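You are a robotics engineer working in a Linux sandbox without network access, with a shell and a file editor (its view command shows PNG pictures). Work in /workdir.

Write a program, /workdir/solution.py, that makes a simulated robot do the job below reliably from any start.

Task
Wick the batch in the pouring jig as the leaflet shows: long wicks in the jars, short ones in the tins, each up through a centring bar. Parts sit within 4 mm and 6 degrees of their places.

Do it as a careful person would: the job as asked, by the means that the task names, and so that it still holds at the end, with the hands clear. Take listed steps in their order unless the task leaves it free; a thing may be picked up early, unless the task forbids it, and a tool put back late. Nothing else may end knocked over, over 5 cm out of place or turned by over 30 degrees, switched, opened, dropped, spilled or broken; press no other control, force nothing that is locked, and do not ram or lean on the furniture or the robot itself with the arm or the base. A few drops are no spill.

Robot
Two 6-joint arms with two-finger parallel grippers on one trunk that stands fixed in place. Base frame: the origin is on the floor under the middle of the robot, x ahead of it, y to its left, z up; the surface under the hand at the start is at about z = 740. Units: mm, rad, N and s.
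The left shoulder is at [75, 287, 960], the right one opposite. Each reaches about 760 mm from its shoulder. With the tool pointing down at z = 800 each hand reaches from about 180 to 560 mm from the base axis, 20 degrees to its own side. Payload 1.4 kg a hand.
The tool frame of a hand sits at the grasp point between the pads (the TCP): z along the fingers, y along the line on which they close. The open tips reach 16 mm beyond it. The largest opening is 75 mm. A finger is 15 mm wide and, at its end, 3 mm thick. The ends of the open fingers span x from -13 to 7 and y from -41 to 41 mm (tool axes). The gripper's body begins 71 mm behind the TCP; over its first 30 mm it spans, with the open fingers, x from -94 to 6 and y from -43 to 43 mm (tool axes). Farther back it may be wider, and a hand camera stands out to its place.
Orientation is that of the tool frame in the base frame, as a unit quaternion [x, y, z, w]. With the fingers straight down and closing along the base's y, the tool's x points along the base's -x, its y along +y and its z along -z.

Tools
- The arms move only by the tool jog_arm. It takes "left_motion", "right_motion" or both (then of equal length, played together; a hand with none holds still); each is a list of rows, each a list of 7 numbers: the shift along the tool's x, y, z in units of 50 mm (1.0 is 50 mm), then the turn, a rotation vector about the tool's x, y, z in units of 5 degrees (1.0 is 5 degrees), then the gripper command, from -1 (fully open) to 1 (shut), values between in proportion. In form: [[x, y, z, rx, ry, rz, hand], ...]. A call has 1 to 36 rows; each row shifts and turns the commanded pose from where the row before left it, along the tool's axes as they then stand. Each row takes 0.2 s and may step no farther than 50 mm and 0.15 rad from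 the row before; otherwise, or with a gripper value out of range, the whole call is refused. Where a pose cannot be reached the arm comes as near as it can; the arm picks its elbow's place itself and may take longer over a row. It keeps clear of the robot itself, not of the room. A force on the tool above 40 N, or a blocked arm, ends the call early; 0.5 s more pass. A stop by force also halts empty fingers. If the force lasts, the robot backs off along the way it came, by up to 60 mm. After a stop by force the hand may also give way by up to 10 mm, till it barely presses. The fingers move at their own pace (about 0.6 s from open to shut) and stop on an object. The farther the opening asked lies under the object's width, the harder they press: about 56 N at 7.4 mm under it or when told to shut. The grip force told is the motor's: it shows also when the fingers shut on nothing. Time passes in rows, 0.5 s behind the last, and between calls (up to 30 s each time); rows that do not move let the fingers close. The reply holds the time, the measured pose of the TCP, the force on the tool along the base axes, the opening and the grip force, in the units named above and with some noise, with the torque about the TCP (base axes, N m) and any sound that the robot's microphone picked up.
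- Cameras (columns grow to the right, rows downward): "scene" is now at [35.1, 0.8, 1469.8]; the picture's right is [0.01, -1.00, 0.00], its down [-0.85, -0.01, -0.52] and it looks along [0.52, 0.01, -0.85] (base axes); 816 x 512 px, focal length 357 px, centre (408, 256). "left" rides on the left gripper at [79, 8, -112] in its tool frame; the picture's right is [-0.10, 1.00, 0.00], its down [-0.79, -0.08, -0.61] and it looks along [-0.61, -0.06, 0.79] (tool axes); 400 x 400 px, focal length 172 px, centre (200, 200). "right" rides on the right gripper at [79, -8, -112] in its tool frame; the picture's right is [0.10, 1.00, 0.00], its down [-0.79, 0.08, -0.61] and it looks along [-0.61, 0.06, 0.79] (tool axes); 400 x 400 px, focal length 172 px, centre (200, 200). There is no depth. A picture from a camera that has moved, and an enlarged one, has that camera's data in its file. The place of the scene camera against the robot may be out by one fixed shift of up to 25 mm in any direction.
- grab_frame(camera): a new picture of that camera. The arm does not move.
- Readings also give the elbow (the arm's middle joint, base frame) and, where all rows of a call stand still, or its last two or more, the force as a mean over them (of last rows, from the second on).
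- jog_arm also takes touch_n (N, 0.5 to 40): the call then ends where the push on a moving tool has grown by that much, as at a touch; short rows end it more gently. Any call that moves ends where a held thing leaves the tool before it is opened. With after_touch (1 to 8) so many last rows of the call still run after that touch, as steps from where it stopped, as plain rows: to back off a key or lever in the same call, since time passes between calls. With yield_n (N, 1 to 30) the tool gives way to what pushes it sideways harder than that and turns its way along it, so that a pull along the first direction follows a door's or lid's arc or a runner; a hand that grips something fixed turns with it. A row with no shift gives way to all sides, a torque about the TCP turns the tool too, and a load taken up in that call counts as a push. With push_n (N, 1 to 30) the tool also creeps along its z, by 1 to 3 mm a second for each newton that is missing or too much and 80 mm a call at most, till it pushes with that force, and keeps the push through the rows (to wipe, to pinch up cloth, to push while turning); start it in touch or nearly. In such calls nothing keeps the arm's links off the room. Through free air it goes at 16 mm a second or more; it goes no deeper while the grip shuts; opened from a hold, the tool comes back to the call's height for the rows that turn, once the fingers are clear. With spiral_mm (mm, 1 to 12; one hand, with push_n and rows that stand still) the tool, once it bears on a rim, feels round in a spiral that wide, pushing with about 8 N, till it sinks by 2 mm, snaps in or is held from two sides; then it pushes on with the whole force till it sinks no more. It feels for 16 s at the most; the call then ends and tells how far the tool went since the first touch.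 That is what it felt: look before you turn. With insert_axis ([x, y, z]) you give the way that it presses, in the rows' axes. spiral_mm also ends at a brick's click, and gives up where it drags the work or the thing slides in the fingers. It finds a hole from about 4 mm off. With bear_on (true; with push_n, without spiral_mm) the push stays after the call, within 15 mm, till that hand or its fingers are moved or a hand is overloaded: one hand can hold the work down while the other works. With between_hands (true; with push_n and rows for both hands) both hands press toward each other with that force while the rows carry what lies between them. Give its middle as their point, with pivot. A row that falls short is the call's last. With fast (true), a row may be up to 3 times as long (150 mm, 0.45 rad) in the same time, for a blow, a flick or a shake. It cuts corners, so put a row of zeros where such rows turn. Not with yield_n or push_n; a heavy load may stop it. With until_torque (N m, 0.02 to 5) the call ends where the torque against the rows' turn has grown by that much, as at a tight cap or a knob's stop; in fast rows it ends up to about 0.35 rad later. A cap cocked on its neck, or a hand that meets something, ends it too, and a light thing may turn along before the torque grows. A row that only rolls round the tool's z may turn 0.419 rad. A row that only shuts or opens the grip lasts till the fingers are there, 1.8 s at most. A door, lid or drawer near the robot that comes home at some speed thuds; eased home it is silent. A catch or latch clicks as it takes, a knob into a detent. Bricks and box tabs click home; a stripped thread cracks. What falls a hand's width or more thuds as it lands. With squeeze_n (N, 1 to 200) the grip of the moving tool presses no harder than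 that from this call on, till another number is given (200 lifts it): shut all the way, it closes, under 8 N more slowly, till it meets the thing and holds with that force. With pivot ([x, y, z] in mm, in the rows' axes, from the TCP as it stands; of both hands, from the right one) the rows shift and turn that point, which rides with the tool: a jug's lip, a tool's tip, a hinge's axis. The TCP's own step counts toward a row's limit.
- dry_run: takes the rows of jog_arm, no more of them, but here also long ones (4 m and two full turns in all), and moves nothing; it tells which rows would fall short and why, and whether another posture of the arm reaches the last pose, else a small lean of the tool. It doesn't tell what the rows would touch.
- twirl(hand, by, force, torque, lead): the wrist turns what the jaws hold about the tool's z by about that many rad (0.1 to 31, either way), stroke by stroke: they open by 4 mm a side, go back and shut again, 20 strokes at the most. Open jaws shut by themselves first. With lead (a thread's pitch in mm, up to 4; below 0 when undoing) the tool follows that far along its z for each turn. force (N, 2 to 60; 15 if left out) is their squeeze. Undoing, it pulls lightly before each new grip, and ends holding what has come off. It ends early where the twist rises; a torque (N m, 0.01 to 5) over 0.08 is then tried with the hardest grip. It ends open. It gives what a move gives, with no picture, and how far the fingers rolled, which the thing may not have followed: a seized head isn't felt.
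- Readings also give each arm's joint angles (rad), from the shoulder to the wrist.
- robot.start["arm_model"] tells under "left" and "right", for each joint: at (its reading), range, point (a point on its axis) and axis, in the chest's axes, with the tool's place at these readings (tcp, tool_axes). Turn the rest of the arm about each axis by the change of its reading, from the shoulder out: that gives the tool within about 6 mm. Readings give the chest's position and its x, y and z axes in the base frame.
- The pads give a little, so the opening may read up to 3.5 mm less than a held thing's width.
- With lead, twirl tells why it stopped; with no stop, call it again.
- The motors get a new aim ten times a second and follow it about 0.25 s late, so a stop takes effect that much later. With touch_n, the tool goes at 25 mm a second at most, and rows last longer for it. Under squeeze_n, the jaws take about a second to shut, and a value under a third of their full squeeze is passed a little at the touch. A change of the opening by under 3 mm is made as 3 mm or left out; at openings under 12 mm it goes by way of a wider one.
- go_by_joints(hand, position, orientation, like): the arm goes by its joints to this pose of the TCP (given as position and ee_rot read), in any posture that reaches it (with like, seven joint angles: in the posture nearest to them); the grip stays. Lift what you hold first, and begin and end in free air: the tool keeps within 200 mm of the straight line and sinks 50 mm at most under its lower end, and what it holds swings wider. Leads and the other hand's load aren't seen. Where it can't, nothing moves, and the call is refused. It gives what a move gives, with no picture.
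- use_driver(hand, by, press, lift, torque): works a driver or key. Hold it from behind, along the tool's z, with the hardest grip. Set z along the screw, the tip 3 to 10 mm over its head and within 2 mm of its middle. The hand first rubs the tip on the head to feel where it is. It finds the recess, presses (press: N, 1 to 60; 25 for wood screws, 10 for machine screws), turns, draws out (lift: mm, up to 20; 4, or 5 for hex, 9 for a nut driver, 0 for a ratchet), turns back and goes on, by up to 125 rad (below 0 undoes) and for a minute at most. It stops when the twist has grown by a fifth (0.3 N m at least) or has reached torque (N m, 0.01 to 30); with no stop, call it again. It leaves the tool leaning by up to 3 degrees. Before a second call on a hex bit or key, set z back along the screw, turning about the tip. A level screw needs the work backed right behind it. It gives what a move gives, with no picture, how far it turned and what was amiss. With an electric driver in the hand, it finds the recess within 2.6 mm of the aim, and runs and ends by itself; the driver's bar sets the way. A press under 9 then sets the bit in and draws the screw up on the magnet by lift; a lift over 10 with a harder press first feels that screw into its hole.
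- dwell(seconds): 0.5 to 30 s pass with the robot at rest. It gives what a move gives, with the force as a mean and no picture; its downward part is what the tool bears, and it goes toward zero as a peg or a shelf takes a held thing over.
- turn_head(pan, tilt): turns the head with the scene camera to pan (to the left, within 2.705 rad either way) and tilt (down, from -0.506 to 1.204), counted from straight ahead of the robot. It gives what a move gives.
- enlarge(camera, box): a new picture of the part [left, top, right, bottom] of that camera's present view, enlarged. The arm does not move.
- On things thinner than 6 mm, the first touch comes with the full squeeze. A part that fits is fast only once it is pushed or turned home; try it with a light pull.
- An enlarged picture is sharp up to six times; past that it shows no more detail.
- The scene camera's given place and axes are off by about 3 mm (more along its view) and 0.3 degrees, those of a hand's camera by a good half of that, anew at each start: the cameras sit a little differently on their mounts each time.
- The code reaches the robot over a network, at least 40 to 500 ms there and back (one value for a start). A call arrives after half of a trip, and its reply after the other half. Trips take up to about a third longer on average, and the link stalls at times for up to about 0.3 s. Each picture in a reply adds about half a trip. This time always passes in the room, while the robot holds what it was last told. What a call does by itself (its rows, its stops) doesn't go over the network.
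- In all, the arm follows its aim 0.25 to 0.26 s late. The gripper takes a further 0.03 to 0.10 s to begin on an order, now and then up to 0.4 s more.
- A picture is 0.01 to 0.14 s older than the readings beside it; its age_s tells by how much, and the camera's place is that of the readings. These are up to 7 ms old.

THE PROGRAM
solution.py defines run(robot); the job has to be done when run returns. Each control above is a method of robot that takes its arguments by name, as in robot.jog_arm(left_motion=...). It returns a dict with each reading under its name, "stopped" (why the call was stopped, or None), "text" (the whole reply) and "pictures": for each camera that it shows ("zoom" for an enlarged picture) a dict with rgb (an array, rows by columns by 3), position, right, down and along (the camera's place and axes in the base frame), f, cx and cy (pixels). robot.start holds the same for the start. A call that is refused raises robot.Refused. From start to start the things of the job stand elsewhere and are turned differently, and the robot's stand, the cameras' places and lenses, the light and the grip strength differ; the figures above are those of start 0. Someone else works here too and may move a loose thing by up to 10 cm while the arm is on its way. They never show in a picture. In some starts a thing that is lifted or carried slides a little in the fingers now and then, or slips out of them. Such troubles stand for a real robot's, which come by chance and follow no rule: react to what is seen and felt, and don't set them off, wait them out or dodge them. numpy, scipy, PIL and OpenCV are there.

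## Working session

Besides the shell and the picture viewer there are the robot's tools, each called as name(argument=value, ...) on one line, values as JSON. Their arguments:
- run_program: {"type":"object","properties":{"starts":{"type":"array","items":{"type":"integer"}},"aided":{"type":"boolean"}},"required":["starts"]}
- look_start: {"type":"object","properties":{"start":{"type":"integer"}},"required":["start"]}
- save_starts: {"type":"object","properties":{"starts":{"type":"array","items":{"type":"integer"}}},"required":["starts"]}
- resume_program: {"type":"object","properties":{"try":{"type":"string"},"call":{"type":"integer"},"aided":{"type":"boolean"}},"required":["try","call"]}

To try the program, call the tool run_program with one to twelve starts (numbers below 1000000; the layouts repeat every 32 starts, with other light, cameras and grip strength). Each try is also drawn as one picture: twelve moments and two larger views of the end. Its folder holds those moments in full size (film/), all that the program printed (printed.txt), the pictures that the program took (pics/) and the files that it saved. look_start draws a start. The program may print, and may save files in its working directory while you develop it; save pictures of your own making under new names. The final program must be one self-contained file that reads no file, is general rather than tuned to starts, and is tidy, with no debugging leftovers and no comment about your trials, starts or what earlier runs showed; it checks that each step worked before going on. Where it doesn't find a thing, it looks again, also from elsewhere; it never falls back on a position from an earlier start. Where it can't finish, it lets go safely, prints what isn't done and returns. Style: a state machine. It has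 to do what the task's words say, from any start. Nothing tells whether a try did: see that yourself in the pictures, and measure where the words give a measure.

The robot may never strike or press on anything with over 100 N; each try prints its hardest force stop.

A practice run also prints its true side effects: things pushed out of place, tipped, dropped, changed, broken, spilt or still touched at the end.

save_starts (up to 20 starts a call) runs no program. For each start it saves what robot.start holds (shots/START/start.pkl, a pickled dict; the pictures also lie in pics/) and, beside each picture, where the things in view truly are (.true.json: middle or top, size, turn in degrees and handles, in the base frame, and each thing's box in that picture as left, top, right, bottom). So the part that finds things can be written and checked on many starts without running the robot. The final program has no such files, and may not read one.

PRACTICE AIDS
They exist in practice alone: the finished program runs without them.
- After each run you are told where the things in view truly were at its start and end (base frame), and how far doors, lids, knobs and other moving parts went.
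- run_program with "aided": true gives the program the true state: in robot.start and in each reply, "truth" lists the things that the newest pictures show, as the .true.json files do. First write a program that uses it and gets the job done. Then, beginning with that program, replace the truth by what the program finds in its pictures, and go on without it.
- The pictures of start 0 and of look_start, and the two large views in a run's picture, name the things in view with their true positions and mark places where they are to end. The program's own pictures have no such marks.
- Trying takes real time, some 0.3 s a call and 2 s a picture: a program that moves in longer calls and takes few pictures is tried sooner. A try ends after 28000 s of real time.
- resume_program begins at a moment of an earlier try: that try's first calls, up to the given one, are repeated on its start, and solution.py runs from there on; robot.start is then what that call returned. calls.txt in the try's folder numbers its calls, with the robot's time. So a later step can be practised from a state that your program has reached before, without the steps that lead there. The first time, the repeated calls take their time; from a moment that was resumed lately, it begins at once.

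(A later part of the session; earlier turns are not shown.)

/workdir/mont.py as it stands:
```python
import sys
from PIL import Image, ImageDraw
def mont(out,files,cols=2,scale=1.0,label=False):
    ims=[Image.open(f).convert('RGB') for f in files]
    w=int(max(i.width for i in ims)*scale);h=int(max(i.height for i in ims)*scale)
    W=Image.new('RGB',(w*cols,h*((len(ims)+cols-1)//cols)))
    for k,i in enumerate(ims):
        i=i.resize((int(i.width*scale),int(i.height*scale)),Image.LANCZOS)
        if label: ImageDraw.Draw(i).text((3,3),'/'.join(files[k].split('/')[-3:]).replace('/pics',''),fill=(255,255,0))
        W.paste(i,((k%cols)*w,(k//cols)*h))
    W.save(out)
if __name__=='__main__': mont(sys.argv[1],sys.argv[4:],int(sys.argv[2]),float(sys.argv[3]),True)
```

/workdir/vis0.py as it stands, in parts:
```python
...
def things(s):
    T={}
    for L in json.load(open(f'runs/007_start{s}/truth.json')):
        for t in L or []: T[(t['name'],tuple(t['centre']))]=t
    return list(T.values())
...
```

View /workdir/v/a.png

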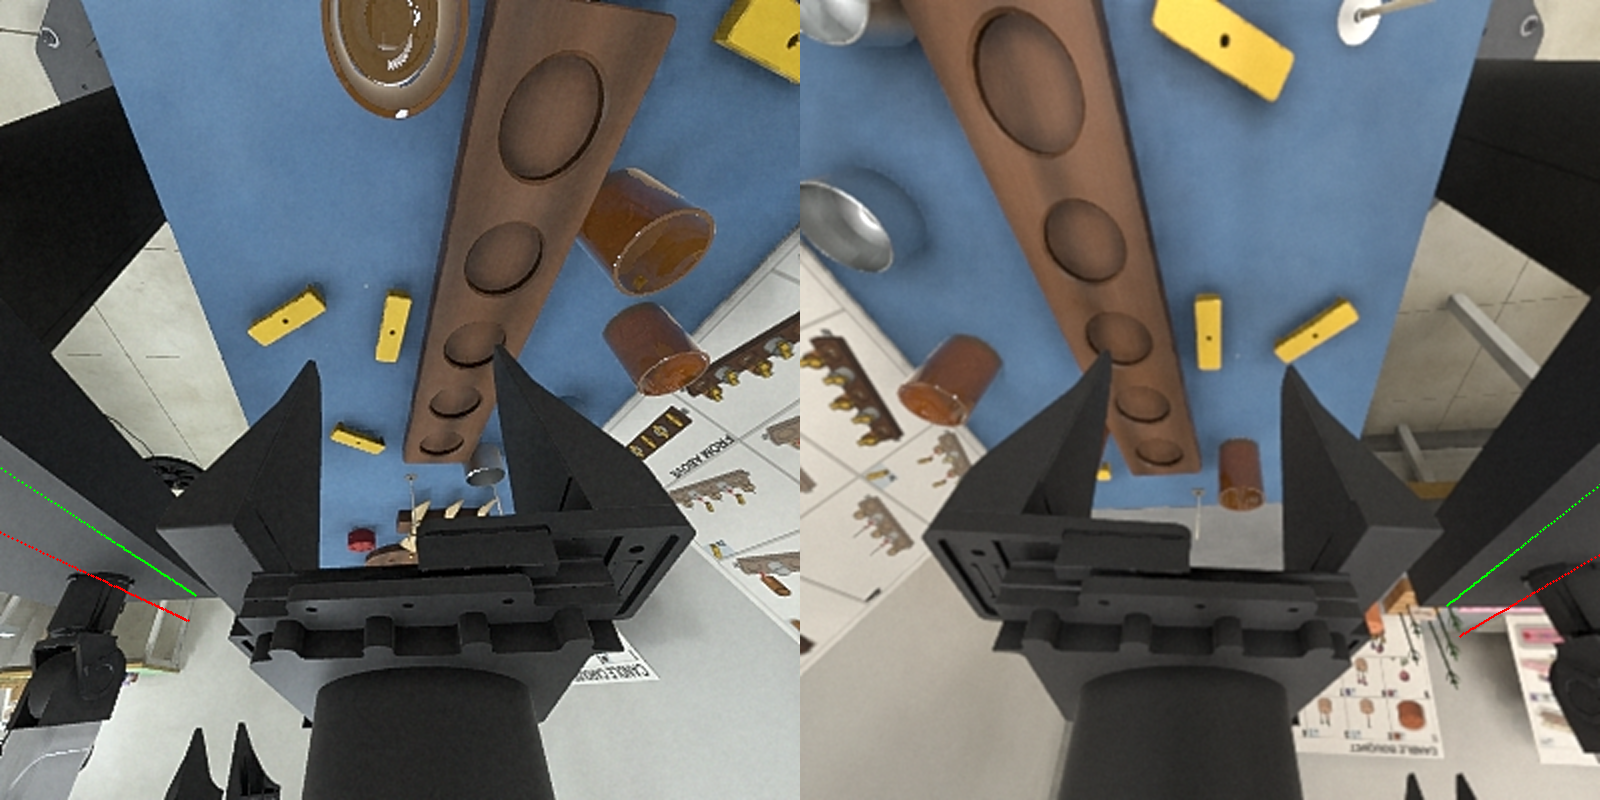

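```bash
cd /workdir; ls; cat kin.py; cat lib0.py; cat util.py; cat vis0.py
```

```text
c1.py
c2.py
c3.py
c4.py
c5.py
c6.py
c7.py
kin.py
kin0.py
lib0.py
mont.py
pics
runs
scal.pkl
shots
solution.py
start0
util.py
v
vis0.py
import numpy as np
from scipy.spatial.transform import Rotation as Rot
SIDE={'left':1.0,'right':-1.0}
LO=np.array([-2.583,-1.536,0.035,-1.536,0.035,-2.059]); HI=np.array([3.019,2.059,3.054,1.536,3.107,2.059])
def rx(a): c,s=np.cos(a),np.sin(a); return np.array([[1,0,0],[0,c,-s],[0,s,c]])
def ry(a): c,s=np.cos(a),np.sin(a); return np.array([[c,0,s],[0,1,0],[-s,0,c]])
def rz(a): c,s=np.cos(a),np.sin(a); return np.array([[c,-s,0],[s,c,0],[0,0,1]])
DOWN=np.diag([-1.,1.,-1.])
def fk(hand,q,full=False):
    s=SIDE[hand]
    R=rz(-s*q[0]); p=np.array([60,300*s,960.])+R@[20,0,0]; P=[p]
    R=R@ry(q[1]); p=p+R@[0,0,264]; P.append(p)
    R=R@ry(q[2]-np.pi/2); p=p+R@[245,0,60]; P.append(p)
    R=R@ry(q[3]-np.pi/2); p=p+R@[0,0,-74]; P.append(p)
    R=R@rx(s*(q[4]-np.pi/2))@rz(s*q[5]); p=p+R@[-44,0,-166.3]
    return (p,R@DOWN,P) if full else (p,R@DOWN)
def ik(hand,p,R):
    s=SIDE[hand]
    W=p-44*R[:,0]-166.3*R[:,2]-[60,300*s,960]
    az=np.arctan2(W[1],W[0]); M=rz(-az)@R@DOWN; z=-M[:,2]
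    pitch=np.arctan2(-z[0],-z[2]); side=np.arcsin(np.clip(z[1],-1,1))
    N=rx(-side)@ry(-pitch)@M; roll=np.arctan2(N[1,0],N[0,0])
    a=np.hypot(W[0],W[1])-20+74*np.sin(pitch); b=W[2]+74*np.cos(pitch)
    l2=np.hypot(245,60); c=(a*a+b*b-264**2-l2**2)/(2*264*l2)
    if abs(c)>1: return None
    e=np.arccos(c); q2=np.arctan2(a,b)-np.arctan2(l2*np.sin(e),264+l2*np.cos(e)); q3=e+np.arctan2(60,245)
    return np.array([-s*az,q2,q3,pitch+np.pi-q2-q3,np.pi/2+s*side,s*roll])
def margin(q): return -1 if q is None else min((q-LO).min(),(HI-q).min())
if __name__=='__main__':
    from kin0 import load
    np.set_printoptions(precision=3,suppress=True)
    for s in range(3):
        S=load(s)
        for h in SIDE:
            q=np.delete(S[h+'_joint angles'],2); p,R=fk(h,q)
            print(p-S[h+'_position'],(Rot.from_quat(S[h+'_ee_rot']).inv()*Rot.from_matrix(R)).as_rotvec(),ik(h,p,R)-q)
    q=np.array([.3,.5,1.2,.7,1.1,.9])
    for h in SIDE: print(ik(h,*fk(h,q)))
import pickle
def rows_to(p0,R0,p1,R1,g,step=40.,rstep=0.14,nmin=1):
    rv=Rot.from_matrix(R0.T@R1).as_rotvec()
    n=max(nmin,int(np.ceil(max(np.linalg.norm(p1-p0)/step,np.linalg.norm(rv)/rstep))))
    rows=[];R=R0;dR=Rot.from_rotvec(rv/n).as_matrix()
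    for i in range(n):
        rows.append([*(R.T@(p1-p0)/n/50),*(rv/n/np.radians(5)),g]);R=R@dR
    return [[float(v) for v in r] for r in rows]
def pose(r,h): return np.array(r[h+'_position']),Rot.from_quat(r[h+'_ee_rot']).as_matrix()
import json,numpy as np,cv2,glob
from PIL import Image
np.set_printoptions(precision=2,suppress=True,linewidth=200)
def loadpic(f):
    f=f[:-4] if f.endswith('.png') else f
    p=json.load(open(f+'.json'))
    for k in ('position','right','down','along'): p[k]=np.array(p[k])
    p['rgb']=np.array(Image.open(f+'.png').convert('RGB')); return p
def proj(p,X):
    d=np.asarray(X,float)-p['position']; z=d@p['along']
    return np.stack([p['cx']+p['f']*(d@p['right'])/z,p['cy']+p['f']*(d@p['down'])/z],-1)
def back(p,uv,z):
    uv=np.asarray(uv,float); d=p['along']+(uv[...,:1]-p['cx'])/p['f']*p['right']+(uv[...,1:]-p['cy'])/p['f']*p['down']
    return p['position']+d*((z-p['position'][2])/d[...,2:])
import numpy as np,cv2,pickle,json,glob
from scipy.spatial.transform import Rotation as Rot
from scipy.optimize import least_squares
from util import *
from kin import *
def camR(p): return np.stack([p['right'],p['down'],p['along']],1)
def moved(p,x,c=None):
    """camera moved by x=(t,rotvec) about c"""
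    c=p['position'] if c is None else c
    D=Rot.from_rotvec(x[3:6]).as_matrix(); q=dict(p); q['position']=c+D@(p['position']-c)+x[:3]
    for k in ('right','down','along'): q[k]=D@p[k]
    return q
def prep(p):
    im=np.log(p['rgb'].astype(np.float32)+12); p['log']=cv2.GaussianBlur(im,(0,0),0.7); return p
def samp(im,uv):
    s=uv.shape[:-1]; m=(uv.reshape(1,-1,2)-0.5).astype(np.float32)
    n=m.shape[1]; k=(n+999)//1000; M=np.zeros((k*1000,2),np.float32); M[:n]=m[0]
    o=cv2.remap(im,M.reshape(k,1000,2),None,cv2.INTER_LINEAR,borderMode=cv2.BORDER_REPLICATE).reshape(k*1000,-1)[:n]
    return o.reshape(*s,-1)
def normals(p,X,T):
    u=proj(p,X); t=proj(p,X+0.1*T)-u; t/=np.linalg.norm(t,axis=1,keepdims=True)+1e-9
    return u,np.stack([-t[:,1],t[:,0]],1),t
def search(p,X,T,L):
    u,n,t=normals(p,X,T); s=np.arange(-L-1,L+1.01,0.5)
    P=sum(samp(p['log'],u[:,None]+s[None,:,None]*n[:,None]+k*t[:,None]) for k in (-1,0,1))/3
    G=np.linalg.norm(P[:,2:]-P[:,:-2],axis=2); s=s[1:-1]
    W=G[:,1:-1]*np.exp(-0.5*(s[1:-1]/(L*0.8))**2)*((G[:,1:-1]>=G[:,2:])&(G[:,1:-1]>=G[:,:-2]))
    k=W.argmax(1)+1; i=np.arange(len(u)); a,b,c=G[i,k-1],G[i,k],G[i,k+1]
    d=s[k]+0.5*0.5*(a-c)/np.minimum(a-2*b+c,-1e-6)
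    H,Wd=p['rgb'].shape[:2]
    ok=(W.max(1)>0.04)&(u[:,0]>3)&(u[:,0]<Wd-3)&(u[:,1]>3)&(u[:,1]<H-3)&((X-p['position'])@p['along']>10)
    return u+d[:,None]*n,n,ok
def circle(c,r,n=40):
    a=np.arange(n)*2*np.pi/n; N=np.stack([np.cos(a),np.sin(a),0*a],1)
    return np.asarray(c)+r*N,np.stack([-N[:,1],N[:,0],0*a],1),N
def seg(a,b,n):
    a=np.array(a,float);b=np.array(b,float);t=(np.arange(n)+.5)/n
    return a+t[:,None]*(b-a),np.tile((b-a)/np.linalg.norm(b-a),(n,1))
def draw(p,X,scale=2,col=(0,255,0),im=None):
    if im is None: im=cv2.resize(p['rgb'],None,fx=scale,fy=scale,interpolation=cv2.INTER_CUBIC)
    X=X[(X-p['position'])@p['along']>10]
    for u in proj(p,X)*scale:
        if abs(u).max()<5000: cv2.circle(im,(int(u[0]),int(u[1])),1,col,-1)
    return im
def save(f,ims,cols):
    h=max(i.shape[0] for i in ims);w=max(i.shape[1] for i in ims)
    W=np.zeros((h*((len(ims)+cols-1)//cols),w*cols,3),np.uint8)
    for k,i in enumerate(ims): W[k//cols*h:k//cols*h+i.shape[0],k%cols*w:k%cols*w+i.shape[1]]=i
    Image.fromarray(W).save(f)
def things(s):
    T={}
    for L in json.load(open(f'runs/007_start{s}/truth.json')):
        for t in L or []: T[(t['name'],tuple(t['centre']))]=t
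    return list(T.values())
def zooms(s): return [prep(loadpic(f)) for f in sorted(glob.glob(f'runs/007_start{s}/pics/*_zoom.png'))]
```

```bash
cd /workdir; cat c3.py; cat c4.py; cat solution.py | tail -80; ls runs runs/007_start0 runs/007_start0/pics
```

```text
from vis0 import *
import c1
C=pickle.load(open('scal.pkl','rb'))
def jigmodel(p,J,g=(205,45,760,80,29.7,27.7,758,752)):
    l,w,top,pitch,ro,ri,zi,zf=g
    R=rz(J[2]);c=np.array([J[0],J[1],0]);eye=R.T@(p['position']-c);Xs=[];Ts=[];K=[]
    for a,b,n in (((w,-l+8),(w,l-8),60),((w-8,l),(-w+8,l),14),((-w,l-8),(-w,-l+8),60),((-w+8,-l),(w-8,-l),14)):
        X,D=seg((*a,top),(*b,top),n);N=np.array([D[0,1],-D[0,0],0])
        Xs.append(X);Ts.append(D);K.append(np.zeros(n))
        if N@(eye-X[0])>15 and n>20: Xs.append(X-[0,0,top-740]);Ts.append(D);K.append(np.ones(n))
    for k in range(-2,3):
        X,D,N=circle((0,k*pitch,top),ro,40);v=eye-X;v/=np.linalg.norm(v,axis=1,keepdims=True);f=(N*v).sum(1)
        m=f>0.3;Xs.append(X[m]);Ts.append(D[m]);K.append(2+np.zeros(m.sum()))
        X,D,N=circle((0,k*pitch,zi),ri,40);m=f<-0.3;Xs.append(X[m]);Ts.append(D[m]);K.append(3+np.zeros(m.sum()))
        X,D,N=circle((0,k*pitch,zf),ri,40);Xs.append(X[m]);Ts.append(D[m]);K.append(4+np.zeros(m.sum()))
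    return np.vstack(Xs)@R.T+c,np.vstack(Ts)@R.T,np.concatenate(K)
def score(p,X,D,w=1.5):
    u,n,t=normals(p,X,D); return np.minimum(np.linalg.norm(samp(p['log'],u+w*n)-samp(p['log'],u-w*n),axis=1),.5).sum()
def findjig(s):
    Z=[moved(p,C[s]) for p in zooms(s)];p=Z[0];best=(-1,)
    X,D,K=jigmodel(p,(435,50,0))
    for x in range(360,520,4):
        for y in range(-120,220,4):
            sc=score(p,X+[x-435,y-50,0],D)
            if sc>best[0]: best=(sc,x,y)
    J=np.array([best[1],best[2],0.])
    for L in (6,4,2,2):
        M=[jigmodel(p,J) for p in Z[1:]];O=[search(p,X,D,L) for p,(X,D,K) in zip(Z[1:],M)]
        def f(d): return np.concatenate([((proj(p,(X-[*J[:2],0])@rz(d[2]).T+[*(J[:2]+d[:2]),0])-m)*n).sum(1)[ok&(K<3)] for p,(X,D,K),(m,n,ok) in zip(Z[1:],M,O)])
        r=least_squares(f,np.zeros(3),loss='cauchy',f_scale=.6,x_scale=[1,1,.003]);J=J+r.x
    return J,np.median(abs(r.fun))
def handfit(p,J,T,tcp):
    def mod(p):
        X,D,K=jigmodel(p,J);X2,D2=c1.model(p,T);X=np.vstack([X,X2]);D=np.vstack([D,D2]);K=np.r_[K,5+np.zeros(len(X2))]
        u=proj(p,X);ok=((X-p['position'])@p['along']>30)&(u[:,0]>2)&(u[:,0]<398)&(u[:,1]>2)&(u[:,1]<235)
        dark=cv2.dilate((p['rgb'].max(2)<70).astype(np.uint8)*(np.arange(400)[:,None]>170),np.ones((5,5)))
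        ok&=samp(dark.astype(np.float32),u)[:,0]<.5
        return X[ok],D[ok],K[ok]
    X,D,K=mod(p);cands=[]
    Rc=camR(p)
    for a in np.arange(-7,7.1,.7):
        for b in np.arange(-7,7.1,.7):
            for c in np.arange(-6,6.1,2):
                x=np.r_[0,0,0,Rc@np.radians([a,b,c])];cands.append((score(moved(p,x),X,D,2),x))
    cands.sort(key=lambda c:-c[0]);out=[]
    for sc,x in cands[:40:5]:
        for L in (8,6,6,4,3,2,2):
            q=moved(p,x);X,D,K=mod(q);m,n,ok=search(q,X,D,L)
            f=lambda x: np.r_[((proj(moved(p,x),X)-m)*n).sum(1)[ok],x[:3]/60,x[3:]/.2]
            r=least_squares(f,x,loss='cauchy',f_scale=L/5,x_scale=[1,1,1,.003,.003,.003],max_nfev=8);x=r.x
        out.append(((abs(r.fun)<.6).sum(),len(X),x,r))
    return max(out,key=lambda o:o[0]),mod
if __name__=='__main__':
    import sys
    for s in map(int,sys.argv[1:]):
        J,e=findjig(s);print('start',s,J[:2],np.degrees(J[2]).round(2),e.round(2));T=things(s)
        L=pickle.load(open(f'runs/007_start{s}/cal.pkl','rb'));ims=[]
        for l in L:
            p=prep(l['pic']);tcp=np.array(l['r'][l['h']+'_position'])
            (n,N,x,r),mod=handfit(p,J,T,tcp);D=Rot.from_rotvec(x[3:]).as_matrix()
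            dt=p['position']+x[:3]+D@(tcp-p['position'])-tcp
            print(l['h'][0],tcp,n,N,'dTCP',dt,'rot',np.degrees(x[3:]))
            l['x']=x;l['n']=(n,N);l['jac']=r.jac;q=moved(p,x);ims.append(draw(q,mod(q)[0],2)[:500]);del p['log']
        pickle.dump((J,L),open(f'v/fit{s}.pkl','wb'));save(f'v/f{s}.png',[cv2.resize(i,None,fx=.5,fy=.5,interpolation=cv2.INTER_AREA) for i in ims],4)
from vis0 import *
def jac(h,q):
    p,R=fk(h,q);J=np.zeros((6,6))
    for i in range(6):
        d=q.copy();d[i]+=1e-5;p2,R2=fk(h,d);J[:3,i]=(p2-p)/1e-5;J[3:,i]=Rot.from_matrix(R2@R.T).as_rotvec()/1e-5
    return J
def data():
    out=[]
    for s in range(12):
        J,L=pickle.load(open(f'v/fit{s}.pkl','rb'))
        for h in SIDE:
            D=[];qp=np.array([-1.1,0.0,1.6,1.4,np.pi/2,0])
            for l in L:
                if l['h']!=h: continue
                q=ik(h,np.array(l['r'][h+'_position']),Rot.from_quat(l['r'][h+'_ee_rot']).as_matrix());p=l['pic'];x=l['x'];tcp,R=fk(h,q)
                dt=x[:3]+Rot.from_rotvec(x[3:]).apply(tcp-p['position'])+p['position']-tcp
                H=l['jac'].T@l['jac'];Cv=np.linalg.inv(H)*1.5**2
                A=np.eye(6);r=tcp-p['position'];A[:3,3:]=-np.array([[0,-r[2],r[1]],[r[2],0,-r[0]],[-r[1],r[0],0]]);Cv=A@Cv@A.T
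                if l['n'][0]>0.6*l['n'][1] and l['n'][0]>150: D.append(dict(q=q,e=np.r_[dt,x[3:]],C=Cv,J=jac(h,q),R=R,dirn=np.sign(q-qp),qc=ik(h,l['p'],l['R']),p=tcp))
                qp=q
            out.append((s,h,D))
    return out
if __name__=='__main__':
    A=data();U=np.r_[1,1,1,[57.3]*3]
    print('meas sd',np.median([np.sqrt(np.diag(d['C']))*U for s,h,D in A for d in D],0))
    def tool(d): return np.block([[d['R'],np.zeros((3,3))],[np.zeros((3,3)),d['R']]])
    models={'base':lambda d:np.eye(6),'tool':tool,'joint':lambda d:d['J'],'joint+tool':lambda d:np.hstack([d['J'],tool(d)]),
     'joint+tool+back':lambda d:np.hstack([d['J'],tool(d),d['J']*d['dirn']*.3])}
    for name,f in models.items():
        res=[];P=[]
        for s,h,D in A:
            M=np.vstack([f(d)*U[:,None]*np.r_[1,1,1,3,3,3][:,None] for d in D]);y=np.concatenate([d['e']*U*np.r_[1,1,1,3,3,3] for d in D])
            pr={'base':[1e-2]*3+[1]*3,'tool':[1e-2]*3+[1]*3,'joint':[1]*6,'joint+tool':[30]*6+[.2]*3+[10]*3}.get(name,[30]*6+[.2]*3+[10]*3+[50]*6)
            x=np.linalg.lstsq(np.vstack([M,np.diag(pr)]),np.r_[y,np.zeros(len(pr))],rcond=None)[0]
            res.append((y-M@x).reshape(-1,6)/np.r_[1,1,1,3,3,3]);P.append(x)
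            if name=='joint+tool': print(s,h[0],len(D),np.degrees(x[:6]),x[6:9],np.degrees(x[9:12]),np.sqrt((res[-1]**2).mean(0)))
        print(name,np.sqrt((np.vstack(res)**2).mean(0)))
import numpy as np
from scipy.spatial.transform import Rotation as Rot
SIDE={'left':1.0,'right':-1.0}
LO=np.array([-2.583,-1.536,0.035,-1.536,0.035,-2.059]); HI=np.array([3.019,2.059,3.054,1.536,3.107,2.059])
def rx(a): c,s=np.cos(a),np.sin(a); return np.array([[1,0,0],[0,c,-s],[0,s,c]])
def ry(a): c,s=np.cos(a),np.sin(a); return np.array([[c,0,s],[0,1,0],[-s,0,c]])
def rz(a): c,s=np.cos(a),np.sin(a); return np.array([[c,-s,0],[s,c,0],[0,0,1]])
DOWN=np.diag([-1.,1.,-1.])
def fk(hand,q,full=False):
    s=SIDE[hand]
    R=rz(-s*q[0]); p=np.array([60,300*s,960.])+R@[20,0,0]; P=[p]
    R=R@ry(q[1]); p=p+R@[0,0,264]; P.append(p)
    R=R@ry(q[2]-np.pi/2); p=p+R@[245,0,60]; P.append(p)
    R=R@ry(q[3]-np.pi/2); p=p+R@[0,0,-74]; P.append(p)
    R=R@rx(s*(q[4]-np.pi/2))@rz(s*q[5]); p=p+R@[-44,0,-166.3]
    return (p,R@DOWN,P) if full else (p,R@DOWN)
def ik(hand,p,R):
    s=SIDE[hand]
    W=p-44*R[:,0]-166.3*R[:,2]-[60,300*s,960]
    az=np.arctan2(W[1],W[0]); M=rz(-az)@R@DOWN; z=-M[:,2]
    pitch=np.arctan2(-z[0],-z[2]); side=np.arcsin(np.clip(z[1],-1,1))
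    N=rx(-side)@ry(-pitch)@M; roll=np.arctan2(N[1,0],N[0,0])
    a=np.hypot(W[0],W[1])-20+74*np.sin(pitch); b=W[2]+74*np.cos(pitch)
    l2=np.hypot(245,60); c=(a*a+b*b-264**2-l2**2)/(2*264*l2)
    if abs(c)>1: return None
    e=np.arccos(c); q2=np.arctan2(a,b)-np.arctan2(l2*np.sin(e),264+l2*np.cos(e)); q3=e+np.arctan2(60,245)
    return np.array([-s*az,q2,q3,pitch+np.pi-q2-q3,np.pi/2+s*side,s*roll])
def margin(q): return -1 if q is None else min((q-LO).min(),(HI-q).min())
import pickle
def rows_to(p0,R0,p1,R1,g,step=40.,rstep=0.14,nmin=1):
    rv=Rot.from_matrix(R0.T@R1).as_rotvec()
    n=max(nmin,int(np.ceil(max(np.linalg.norm(p1-p0)/step,np.linalg.norm(rv)/rstep))))
    rows=[];R=R0;dR=Rot.from_rotvec(rv/n).as_matrix()
    for i in range(n):
        rows.append([*(R.T@(p1-p0)/n/50),*(rv/n/np.radians(5)),g]);R=R@dR
    return [[float(v) for v in r] for r in rows]
def pose(r,h): return np.array(r[h+'_position']),Rot.from_quat(r[h+'_ee_rot']).as_matrix()
import json,time
np.set_printoptions(precision=2,suppress=True,linewidth=200)
def tool(az,tilt,roll=0): return rz(np.radians(az))@ry(-np.radians(tilt))@rz(np.radians(roll))@DOWN
def proj(p,X):
    d=np.asarray(X,float)-p['position']; z=d@p['along']
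    return np.stack([p['cx']+p['f']*(d@p['right'])/z,p['cy']+p['f']*(d@p['down'])/z],-1)
def run(robot):
    def go(h,p,R): return robot.go_by_joints(hand=h,position=[float(v) for v in p],orientation=list(Rot.from_matrix(R).as_quat()))
    def park(h): go(h,*fk(h,[-1.1,0.0,1.6,1.4,np.pi/2,0]))
    def zoom(cam,X,w):
        pic=robot.grab_frame(camera=cam)['pictures'][cam];c=proj(pic,X);c=np.clip(c,w,400-w)
        return robot.enlarge(camera=cam,box=[c[0]-w,c[1]-w,c[0]+w,c[1]+w])['pictures']['zoom']
    for h in SIDE: park(h)
    r=robot.turn_head(pan=0.0,tilt=1.0)
    V=[];h='left'
    # side views of the left gripper
    pr=np.array([380,-160,1000.]);Rr=tool(90,52)
    go('right',pr,Rr)
    for az,roll in ((0,0),(-45,0),(-90,0)):
        p=np.array([400,40,1000.]);R=tool(az,30,roll)
        r=go(h,p,R);V.append(dict(r=r,z=zoom('right',p-60*R[:,2],110)))
    park('right')
    for g in (1,-1):
        r=robot.jog_arm(left_motion=[[0,0,0,0,0,0,g]]);V.append(dict(r=r,z=robot.enlarge(camera='left',box=[60,80,360,380])['pictures']['zoom']))
    R=tool(36,0);p=np.array([323,42,860.]);go(h,p,R)
    p2=np.array([323,42,756.]);r=robot.jog_arm(left_motion=rows_to(p,R,p2,R,-0.3,step=15));print(r['left_position'],r['left_force'],r['left_opening'])
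    r=robot.jog_arm(left_motion=[[0,0,0,0,0,0,1]],squeeze_n=25);print(r['left_position'],r['left_force'],r['left_opening'],r['left_gripper_force'])
    r=robot.jog_arm(left_motion=rows_to(p2,R,p,R,1,step=15));print(r['left_position'],r['left_force'],r['left_opening'],r['left_gripper_force'])
    V.append(dict(r=r,z=zoom('left',p,60)))
    p=np.array([380,30,1010.]);go(h,[400,100,950],tool(-30,20));go('right',pr,Rr)
    for az,tilt in ((-90,85),(-50,60),(0,30)):
        R=tool(az,tilt);r=go(h,p,R);V.append(dict(r=r,z=zoom('right',p+10*R[:,2],34)))
    pickle.dump(V,open('views.pkl','wb'));park('right')
    # motion data
    F=[];rng=np.random.default_rng(0);R=tool(0,25);p0=np.array([440,80,900.]);p=p0;go(h,p,R)
    for k in range(90):
        size=[3,6,12,25][k%4];d=rng.normal(size=3);d*=size/np.linalg.norm(d)
        if np.linalg.norm(p+d-p0)>30: d=-d
        n=[1,3,8][k%3];p2=p+d
        r=robot.jog_arm(left_motion=rows_to(p,R,p2,R,1,nmin=n));p=p2
        r2=robot.dwell(seconds=1) if k%5==0 else None
        F.append((size,n,ik(h,p,R),r,r2))
    pickle.dump(F,open('fric.pkl','wb'))
runs:
003_start0
004_start0
005_start0
005_start1
006_start0
007_start0
007_start1
007_start10
007_start11
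007_start2
007_start3
007_start4
007_start5
007_start6
007_start7
007_start8
007_start9
008_start0
009_start0

runs/007_start0:
cal.pkl
calls.txt
film
film.png
pics
printed.txt
solution.py
truth.json

runs/007_start0/pics:
000_left.json
000_left.png
000_right.json
000_right.png
000_scene.json
000_scene.png
004_scene.json
004_scene.png
005_zoom.json
005_zoom.png
006_zoom.json
006_zoom.png
007_zoom.json
007_zoom.png
008_zoom.json
008_zoom.png
009_zoom.json
009_zoom.png
012_left.json
012_left.png
016_left.json
016_left.png
019_left.json
019_left.png
023_left.json
023_left.png
026_left.json
026_left.png
030_left.json
030_left.png
033_left.json
033_left.png
038_right.json
038_right.png
042_right.json
042_right.png
045_right.json
045_right.png
048_right.json
048_right.png
052_right.json
052_right.png
055_right.json
055_right.png
059_right.json
059_right.png
```

```bash
cd /workdir; cat runs/007_start0/solution.py | tail -45; cat runs/007_start0/printed.txt | head -20; python3 -c "
from vis0 import *
for t in things(0): print(t)
"; cat c1.py
```

```text
    a=np.hypot(W[0],W[1])-20+74*np.sin(pitch); b=W[2]+74*np.cos(pitch)
    l2=np.hypot(245,60); c=(a*a+b*b-264**2-l2**2)/(2*264*l2)
    if abs(c)>1: return None
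    e=np.arccos(c); q2=np.arctan2(a,b)-np.arctan2(l2*np.sin(e),264+l2*np.cos(e)); q3=e+np.arctan2(60,245)
    return np.array([-s*az,q2,q3,pitch+np.pi-q2-q3,np.pi/2+s*side,s*roll])
def margin(q): return -1 if q is None else min((q-LO).min(),(HI-q).min())
import pickle
def rows_to(p0,R0,p1,R1,g,step=40.,rstep=0.14,nmin=1):
    rv=Rot.from_matrix(R0.T@R1).as_rotvec()
    n=max(nmin,int(np.ceil(max(np.linalg.norm(p1-p0)/step,np.linalg.norm(rv)/rstep))))
    rows=[];R=R0;dR=Rot.from_rotvec(rv/n).as_matrix()
    for i in range(n):
        rows.append([*(R.T@(p1-p0)/n/50),*(rv/n/np.radians(5)),g]);R=R@dR
    return [[float(v) for v in r] for r in rows]
def pose(r,h): return np.array(r[h+'_position']),Rot.from_quat(r[h+'_ee_rot']).as_matrix()
import json,time
def tool(az,tilt,roll=0): return rz(np.radians(az))@ry(-np.radians(tilt))@rz(np.radians(roll))@DOWN
def proj(p,X):
    d=np.asarray(X,float)-p['position']; z=d@p['along']
    return np.stack([p['cx']+p['f']*(d@p['right'])/z,p['cy']+p['f']*(d@p['down'])/z],-1)
def run(robot):
    def go(h,p,R): return robot.go_by_joints(hand=h,position=[float(v) for v in p],orientation=list(Rot.from_matrix(R).as_quat()))
    def park(h): go(h,*fk(h,[-1.1,0.0,1.6,1.4,np.pi/2,0]))
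    for h in SIDE: park(h)
    r=robot.turn_head(pan=0.0,tilt=1.0)
    r=robot.grab_frame(camera='scene'); pic=r['pictures']['scene']; T=[r['truth']]
    def zoom(x0,x1,y0,y1):
        uv=proj(pic,[[x,y,z] for x in (x0,x1) for y in (y0,y1) for z in (740,840)])
        r=robot.enlarge(camera='scene',box=[float(v) for v in (*uv.min(0),*uv.max(0))]); T.append(r.get('truth'))
    zoom(190,720,-360,460)
    for x0,x1 in ((190,450),(420,720)):
        for y0,y1 in ((20,460),(-360,80)): zoom(x0,x1,y0,y1)
    json.dump(T,open('truth.json','w'))
    L=[]
    for h,s in SIDE.items():
        for x,y,z,az,tilt in ((400,150,920,-25,0),(450,50,900,-30,20),(480,200,900,0,15),(450,-30,900,-45,30),(480,100,910,0,30),(400,80,900,-80,10),(420,0,890,0,15)):
            p=np.array([x,s*y+40,z]);R=tool(s*az,tilt)
            if margin(ik(h,p,R))<0.03: continue
            try: r=go(h,p,R)
            except robot.Refused: continue
            r=robot.dwell(seconds=0.5)
            g=robot.grab_frame(camera=h)
            L.append(dict(h=h,p=p,R=R,r=r,pic=g['pictures'][h]))
        park(h)
    pickle.dump(L,open('cal.pkl','wb'))
{'name': 'amber jar', 'centre': [393.0, 210.0, 774.0], 'size': [54.0, 54.0, 68.0], 'yaw': 167.0, 'tilt': 0, 'foot_top_z': [740.0, 808.0]}
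{'name': 'long wick', 'centre': [314.0, -145.0, 789.0], 'size': [20.0, 20.0, 98.0], 'yaw': -59.0, 'tilt': 0, 'foot_top_z': [740.0, 838.0]}
{'name': 'centring bar', 'centre': [598.0, 223.0, 748.0], 'size': [70.0, 20.0, 16.0], 'yaw': 170.0, 'tilt': 0, 'foot_top_z': [740.0, 756.0]}
{'name': 'low tin', 'centre': [627.0, -93.0, 760.0], 'size': [54.0, 54.0, 40.0], 'yaw': 71.0, 'tilt': 0, 'foot_top_z': [740.0, 780.0]}
{'name': 'short wick', 'centre': [666.0, 244.0, 775.0], 'size': [20.0, 20.0, 70.0], 'yaw': 90.0, 'tilt': 0, 'foot_top_z': [740.0, 810.0]}
{'name': 'centring bar', 'centre': [321.0, 36.0, 748.0], 'size': [70.0, 20.0, 16.0], 'yaw': 36.0, 'tilt': 0, 'foot_top_z': [740.0, 756.0]}
{'name': 'amber jar', 'centre': [559.0, 133.0, 774.0], 'size': [54.0, 54.0, 68.0], 'yaw': 13.0, 'tilt': 0, 'foot_top_z': [740.0, 808.0]}
{'name': 'long wick', 'centre': [462.0, -261.0, 789.0], 'size': [20.0, 20.0, 98.0], 'yaw': -61.0, 'tilt': 0, 'foot_top_z': [740.0, 838.0]}
{'name': 'centring bar', 'centre': [409.0, 28.0, 748.0], 'size': [70.0, 20.0, 16.0], 'yaw': -95.0, 'tilt': 0, 'foot_top_z': [740.0, 756.0]}
{'name': 'low tin', 'centre': [554.0, -193.0, 760.0], 'size': [54.0, 54.0, 40.0], 'yaw': 10.0, 'tilt': 0, 'foot_top_z': [740.0, 780.0]}
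{'name': 'short wick', 'centre': [456.0, 304.0, 775.0], 'size': [20.0, 20.0, 70.0], 'yaw': -54.0, 'tilt': 0, 'foot_top_z': [740.0, 810.0]}
{'name': 'centring bar', 'centre': [381.0, -145.0, 748.0], 'size': [70.0, 20.0, 16.0], 'yaw': -32.0, 'tilt': 0, 'foot_top_z': [740.0, 756.0]}
{'name': 'amber jar', 'centre': [641.0, 35.0, 774.0], 'size': [54.0, 54.0, 68.0], 'yaw': -105.0, 'tilt': 0, 'foot_top_z': [740.0, 808.0]}
{'name': 'long wick', 'centre': [592.0, -261.0, 789.0], 'size': [20.0, 20.0, 98.0], 'yaw': -81.0, 'tilt': 0, 'foot_top_z': [740.0, 838.0]}
{'name': 'centring bar', 'centre': [647.0, -242.0, 748.0], 'size': [70.0, 20.0, 16.0], 'yaw': -79.0, 'tilt': 0, 'foot_top_z': [740.0, 756.0]}
{'name': 'rotor hub', 'centre': [390.0, -490.0, 755.0], 'size': [56.0, 56.0, 31.0], 'yaw': -90.0, 'tilt': 0, 'foot_top_z': [740.0, 771.0]}
from vis0 import *
# calibrate the head camera on the truth: holes of bars, rims, wick stems
def model(p,T):
    Xs=[];Ts=[]
    for t in T:
        c=np.array(t['centre']);top=t['foot_top_z'][1]
        if t['name']=='low tin': X,D,_=circle([c[0],c[1],top],26.7,30)
        elif t['name']=='centring bar':
            R=rz(np.radians(t['yaw']));Xs_=[];Ds=[]
            for a,b,n in (((-30,10,0),(30,10,0),10),((30,-10,0),(-30,-10,0),10),((35,6,0),(35,-6,0),3),((-35,-6,0),(-35,6,0),3)):
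                X,D=seg(a,b,n);X=X@R.T+[c[0],c[1],top-0.7];D=D@R.T
                N=np.stack([-D[:,1],D[:,0],0*D[:,0]],1)
                if N[0]@(p['position']-X[0])<0: Xs_.append(X);Ds.append(D)
            X,D,_=circle([c[0],c[1],top],3,10);Xs_.append(X);Ds.append(D)
            X=np.vstack(Xs_);D=np.vstack(Ds)
        elif 'wick' in t['name']:
            X,D,_=circle([c[0],c[1],741],10,24)
        else: continue
        Xs.append(X);Ts.append(D)
    return np.vstack(Xs),np.vstack(Ts)
def calib(s):
    Z=zooms(s)[1:];T=things(s);x=np.zeros(6)
    best=(-1,0)
    M=[model(p,T) for p in Z]
    for dx in range(-14,15,2):
        for dy in range(-14,15,2):
            sc=0
            for p,(X,D) in zip(Z,M):
                u,n,t=normals(p,X+[dx,dy,0],D); sc+=np.minimum(np.linalg.norm(samp(p['log'],u+1.5*n)-samp(p['log'],u-1.5*n),axis=1),.5).sum()
            if sc>best[0]: best=(sc,dx,dy)
    x[:2]=-best[1],-best[2]
    for L in (4,3,2,2):
        O=[search(moved(p,x),X,D,L) for p,(X,D) in zip(Z,M)]
        f=lambda x: np.concatenate([(((proj(moved(p,x),X)-m)*n).sum(1))[ok] for p,(X,D),(m,n,ok) in zip(Z,M,O)])
        r=least_squares(f,x,loss='cauchy',f_scale=.6,x_scale=[1,1,1,.001,.001,.001]);x=r.x
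    return x,np.median(abs(r.fun))
if __name__=='__main__':
    C={}
    for s in range(12):
        x,e=calib(s);C[s]=x;print(s,x[:3],np.degrees(x[3:]),round(e,2))
    pickle.dump(C,open('scal.pkl','wb'))
```

View /workdir/runs/007_start0/pics/005_zoom.png

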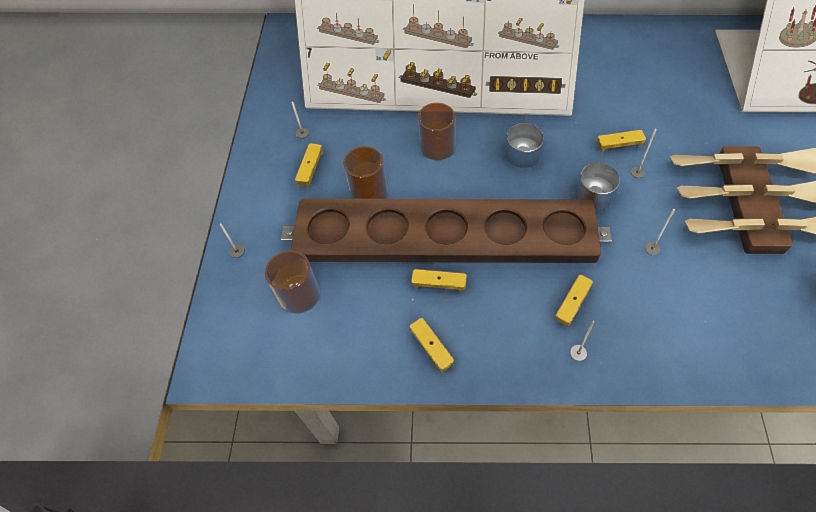

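```bash
cd /workdir; head -c 1500 runs/009_start0/calls.txt; echo; cat runs/007_start0/pics/006_zoom.json; echo; cat runs/007_start0/pics/004_scene.json; echo; cat runs/007_start0/pics/012_left.json; python3 mont.py v/m.png 4 1 runs/007_start0/pics/0{12,16,19,23,26,30,38,42}_[lr]*.png
```

```text
1 2.0 s go_by_joints
2 3.2 s go_by_joints
3 4.4 s turn_head
4 6.0 s go_by_joints
5 8.0 s go_by_joints
6 8.2 s grab_frame
7 8.4 s enlarge
8 9.6 s go_by_joints
9 9.8 s grab_frame
10 10.0 s enlarge
11 11.2 s go_by_joints
12 11.4 s grab_frame
13 11.6 s enlarge
14 13.3 s go_by_joints
15 14.6 s jog_arm
16 14.7 s enlarge
17 16.1 s jog_arm
18 16.2 s enlarge
19 17.9 s go_by_joints
20 20.0 s jog_arm
21 22.4 s jog_arm
22 24.5 s jog_arm
23 24.6 s grab_frame
24 24.9 s enlarge
25 26.2 s go_by_joints
26 27.9 s go_by_joints
27 29.3 s go_by_joints
28 29.5 s grab_frame
29 29.7 s enlarge
30 31.0 s go_by_joints
31 31.2 s grab_frame
32 31.4 s enlarge
33 32.9 s go_by_joints
34 33.0 s grab_frame
35 33.2 s enlarge
36 35.0 s go_by_joints
37 36.0 s go_by_joints
38 36.8 s jog_arm
39 38.5 s dwell
40 39.7 s jog_arm
41 42.0 s jog_arm
42 42.8 s jog_arm
43 44.1 s jog_arm
44 46.3 s jog_arm
45 48.0 s dwell
46 48.8 s jog_arm
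47 50.1 s jog_arm
48 52.3 s jog_arm
49 53.2 s jog_arm
50 54.4 s jog_arm
51 56.1 s dwell
52 58.3 s jog_arm
53 59.2 s jog_arm
54 60.5 s jog_arm
55 62.7 s jog_arm
56 63.5 s jog_arm
57 65.2 s dwell
58 66.5 s jog_arm
59 68.7 s jog_arm
60 69.6 s jog_arm
61 70.8 s jog_arm
62 73.1 s jog_arm
63 74.7 s dwell
64 75.6 s jog_arm
65 76.8 s jog_arm
66 79.1 s jog_arm
67 79.9 s jog_arm
68 81.2 s jog_arm
69 82.8 s dwell
70 85.1 s jog_arm
71 85.9 s jog_arm
72 87.2 s jog_arm
73 89.4 s jog_arm
74 90.3 s jog_arm
75 92.0 s dwell
76 93.2 s jog_arm
77 95.5 s jog_arm
78 96.3 s jog_arm
79 97.5 s jog_arm
80 99.8 s jo
{"position": [37.0, 0.0, 1471.6], "right": [0.0001, -1.0, 0.0], "down": [-0.8425, -0.0001, -0.5387], "along": [0.5387, 0.0001, -0.8425], "f": 1126.2, "cx": 842.8, "cy": 48.1, "age_s": 0.02}
{"position": [37.0, 0.0, 1471.6], "right": [0.0001, -1.0, 0.0], "down": [-0.8425, -0.0001, -0.5387], "along": [0.5387, 0.0001, -0.8425], "f": 357.0, "cx": 408.0, "cy": 256.0, "age_s": 0.023}
{"position": [329.4, 230.8, 1034.5], "right": [0.507, 0.862, -0.0099], "down": [0.6839, -0.3953, 0.6132], "along": [0.5245, -0.3177, -0.7899], "f": 172.2, "cx": 200.0, "cy": 200.0, "age_s": 0.039}
```

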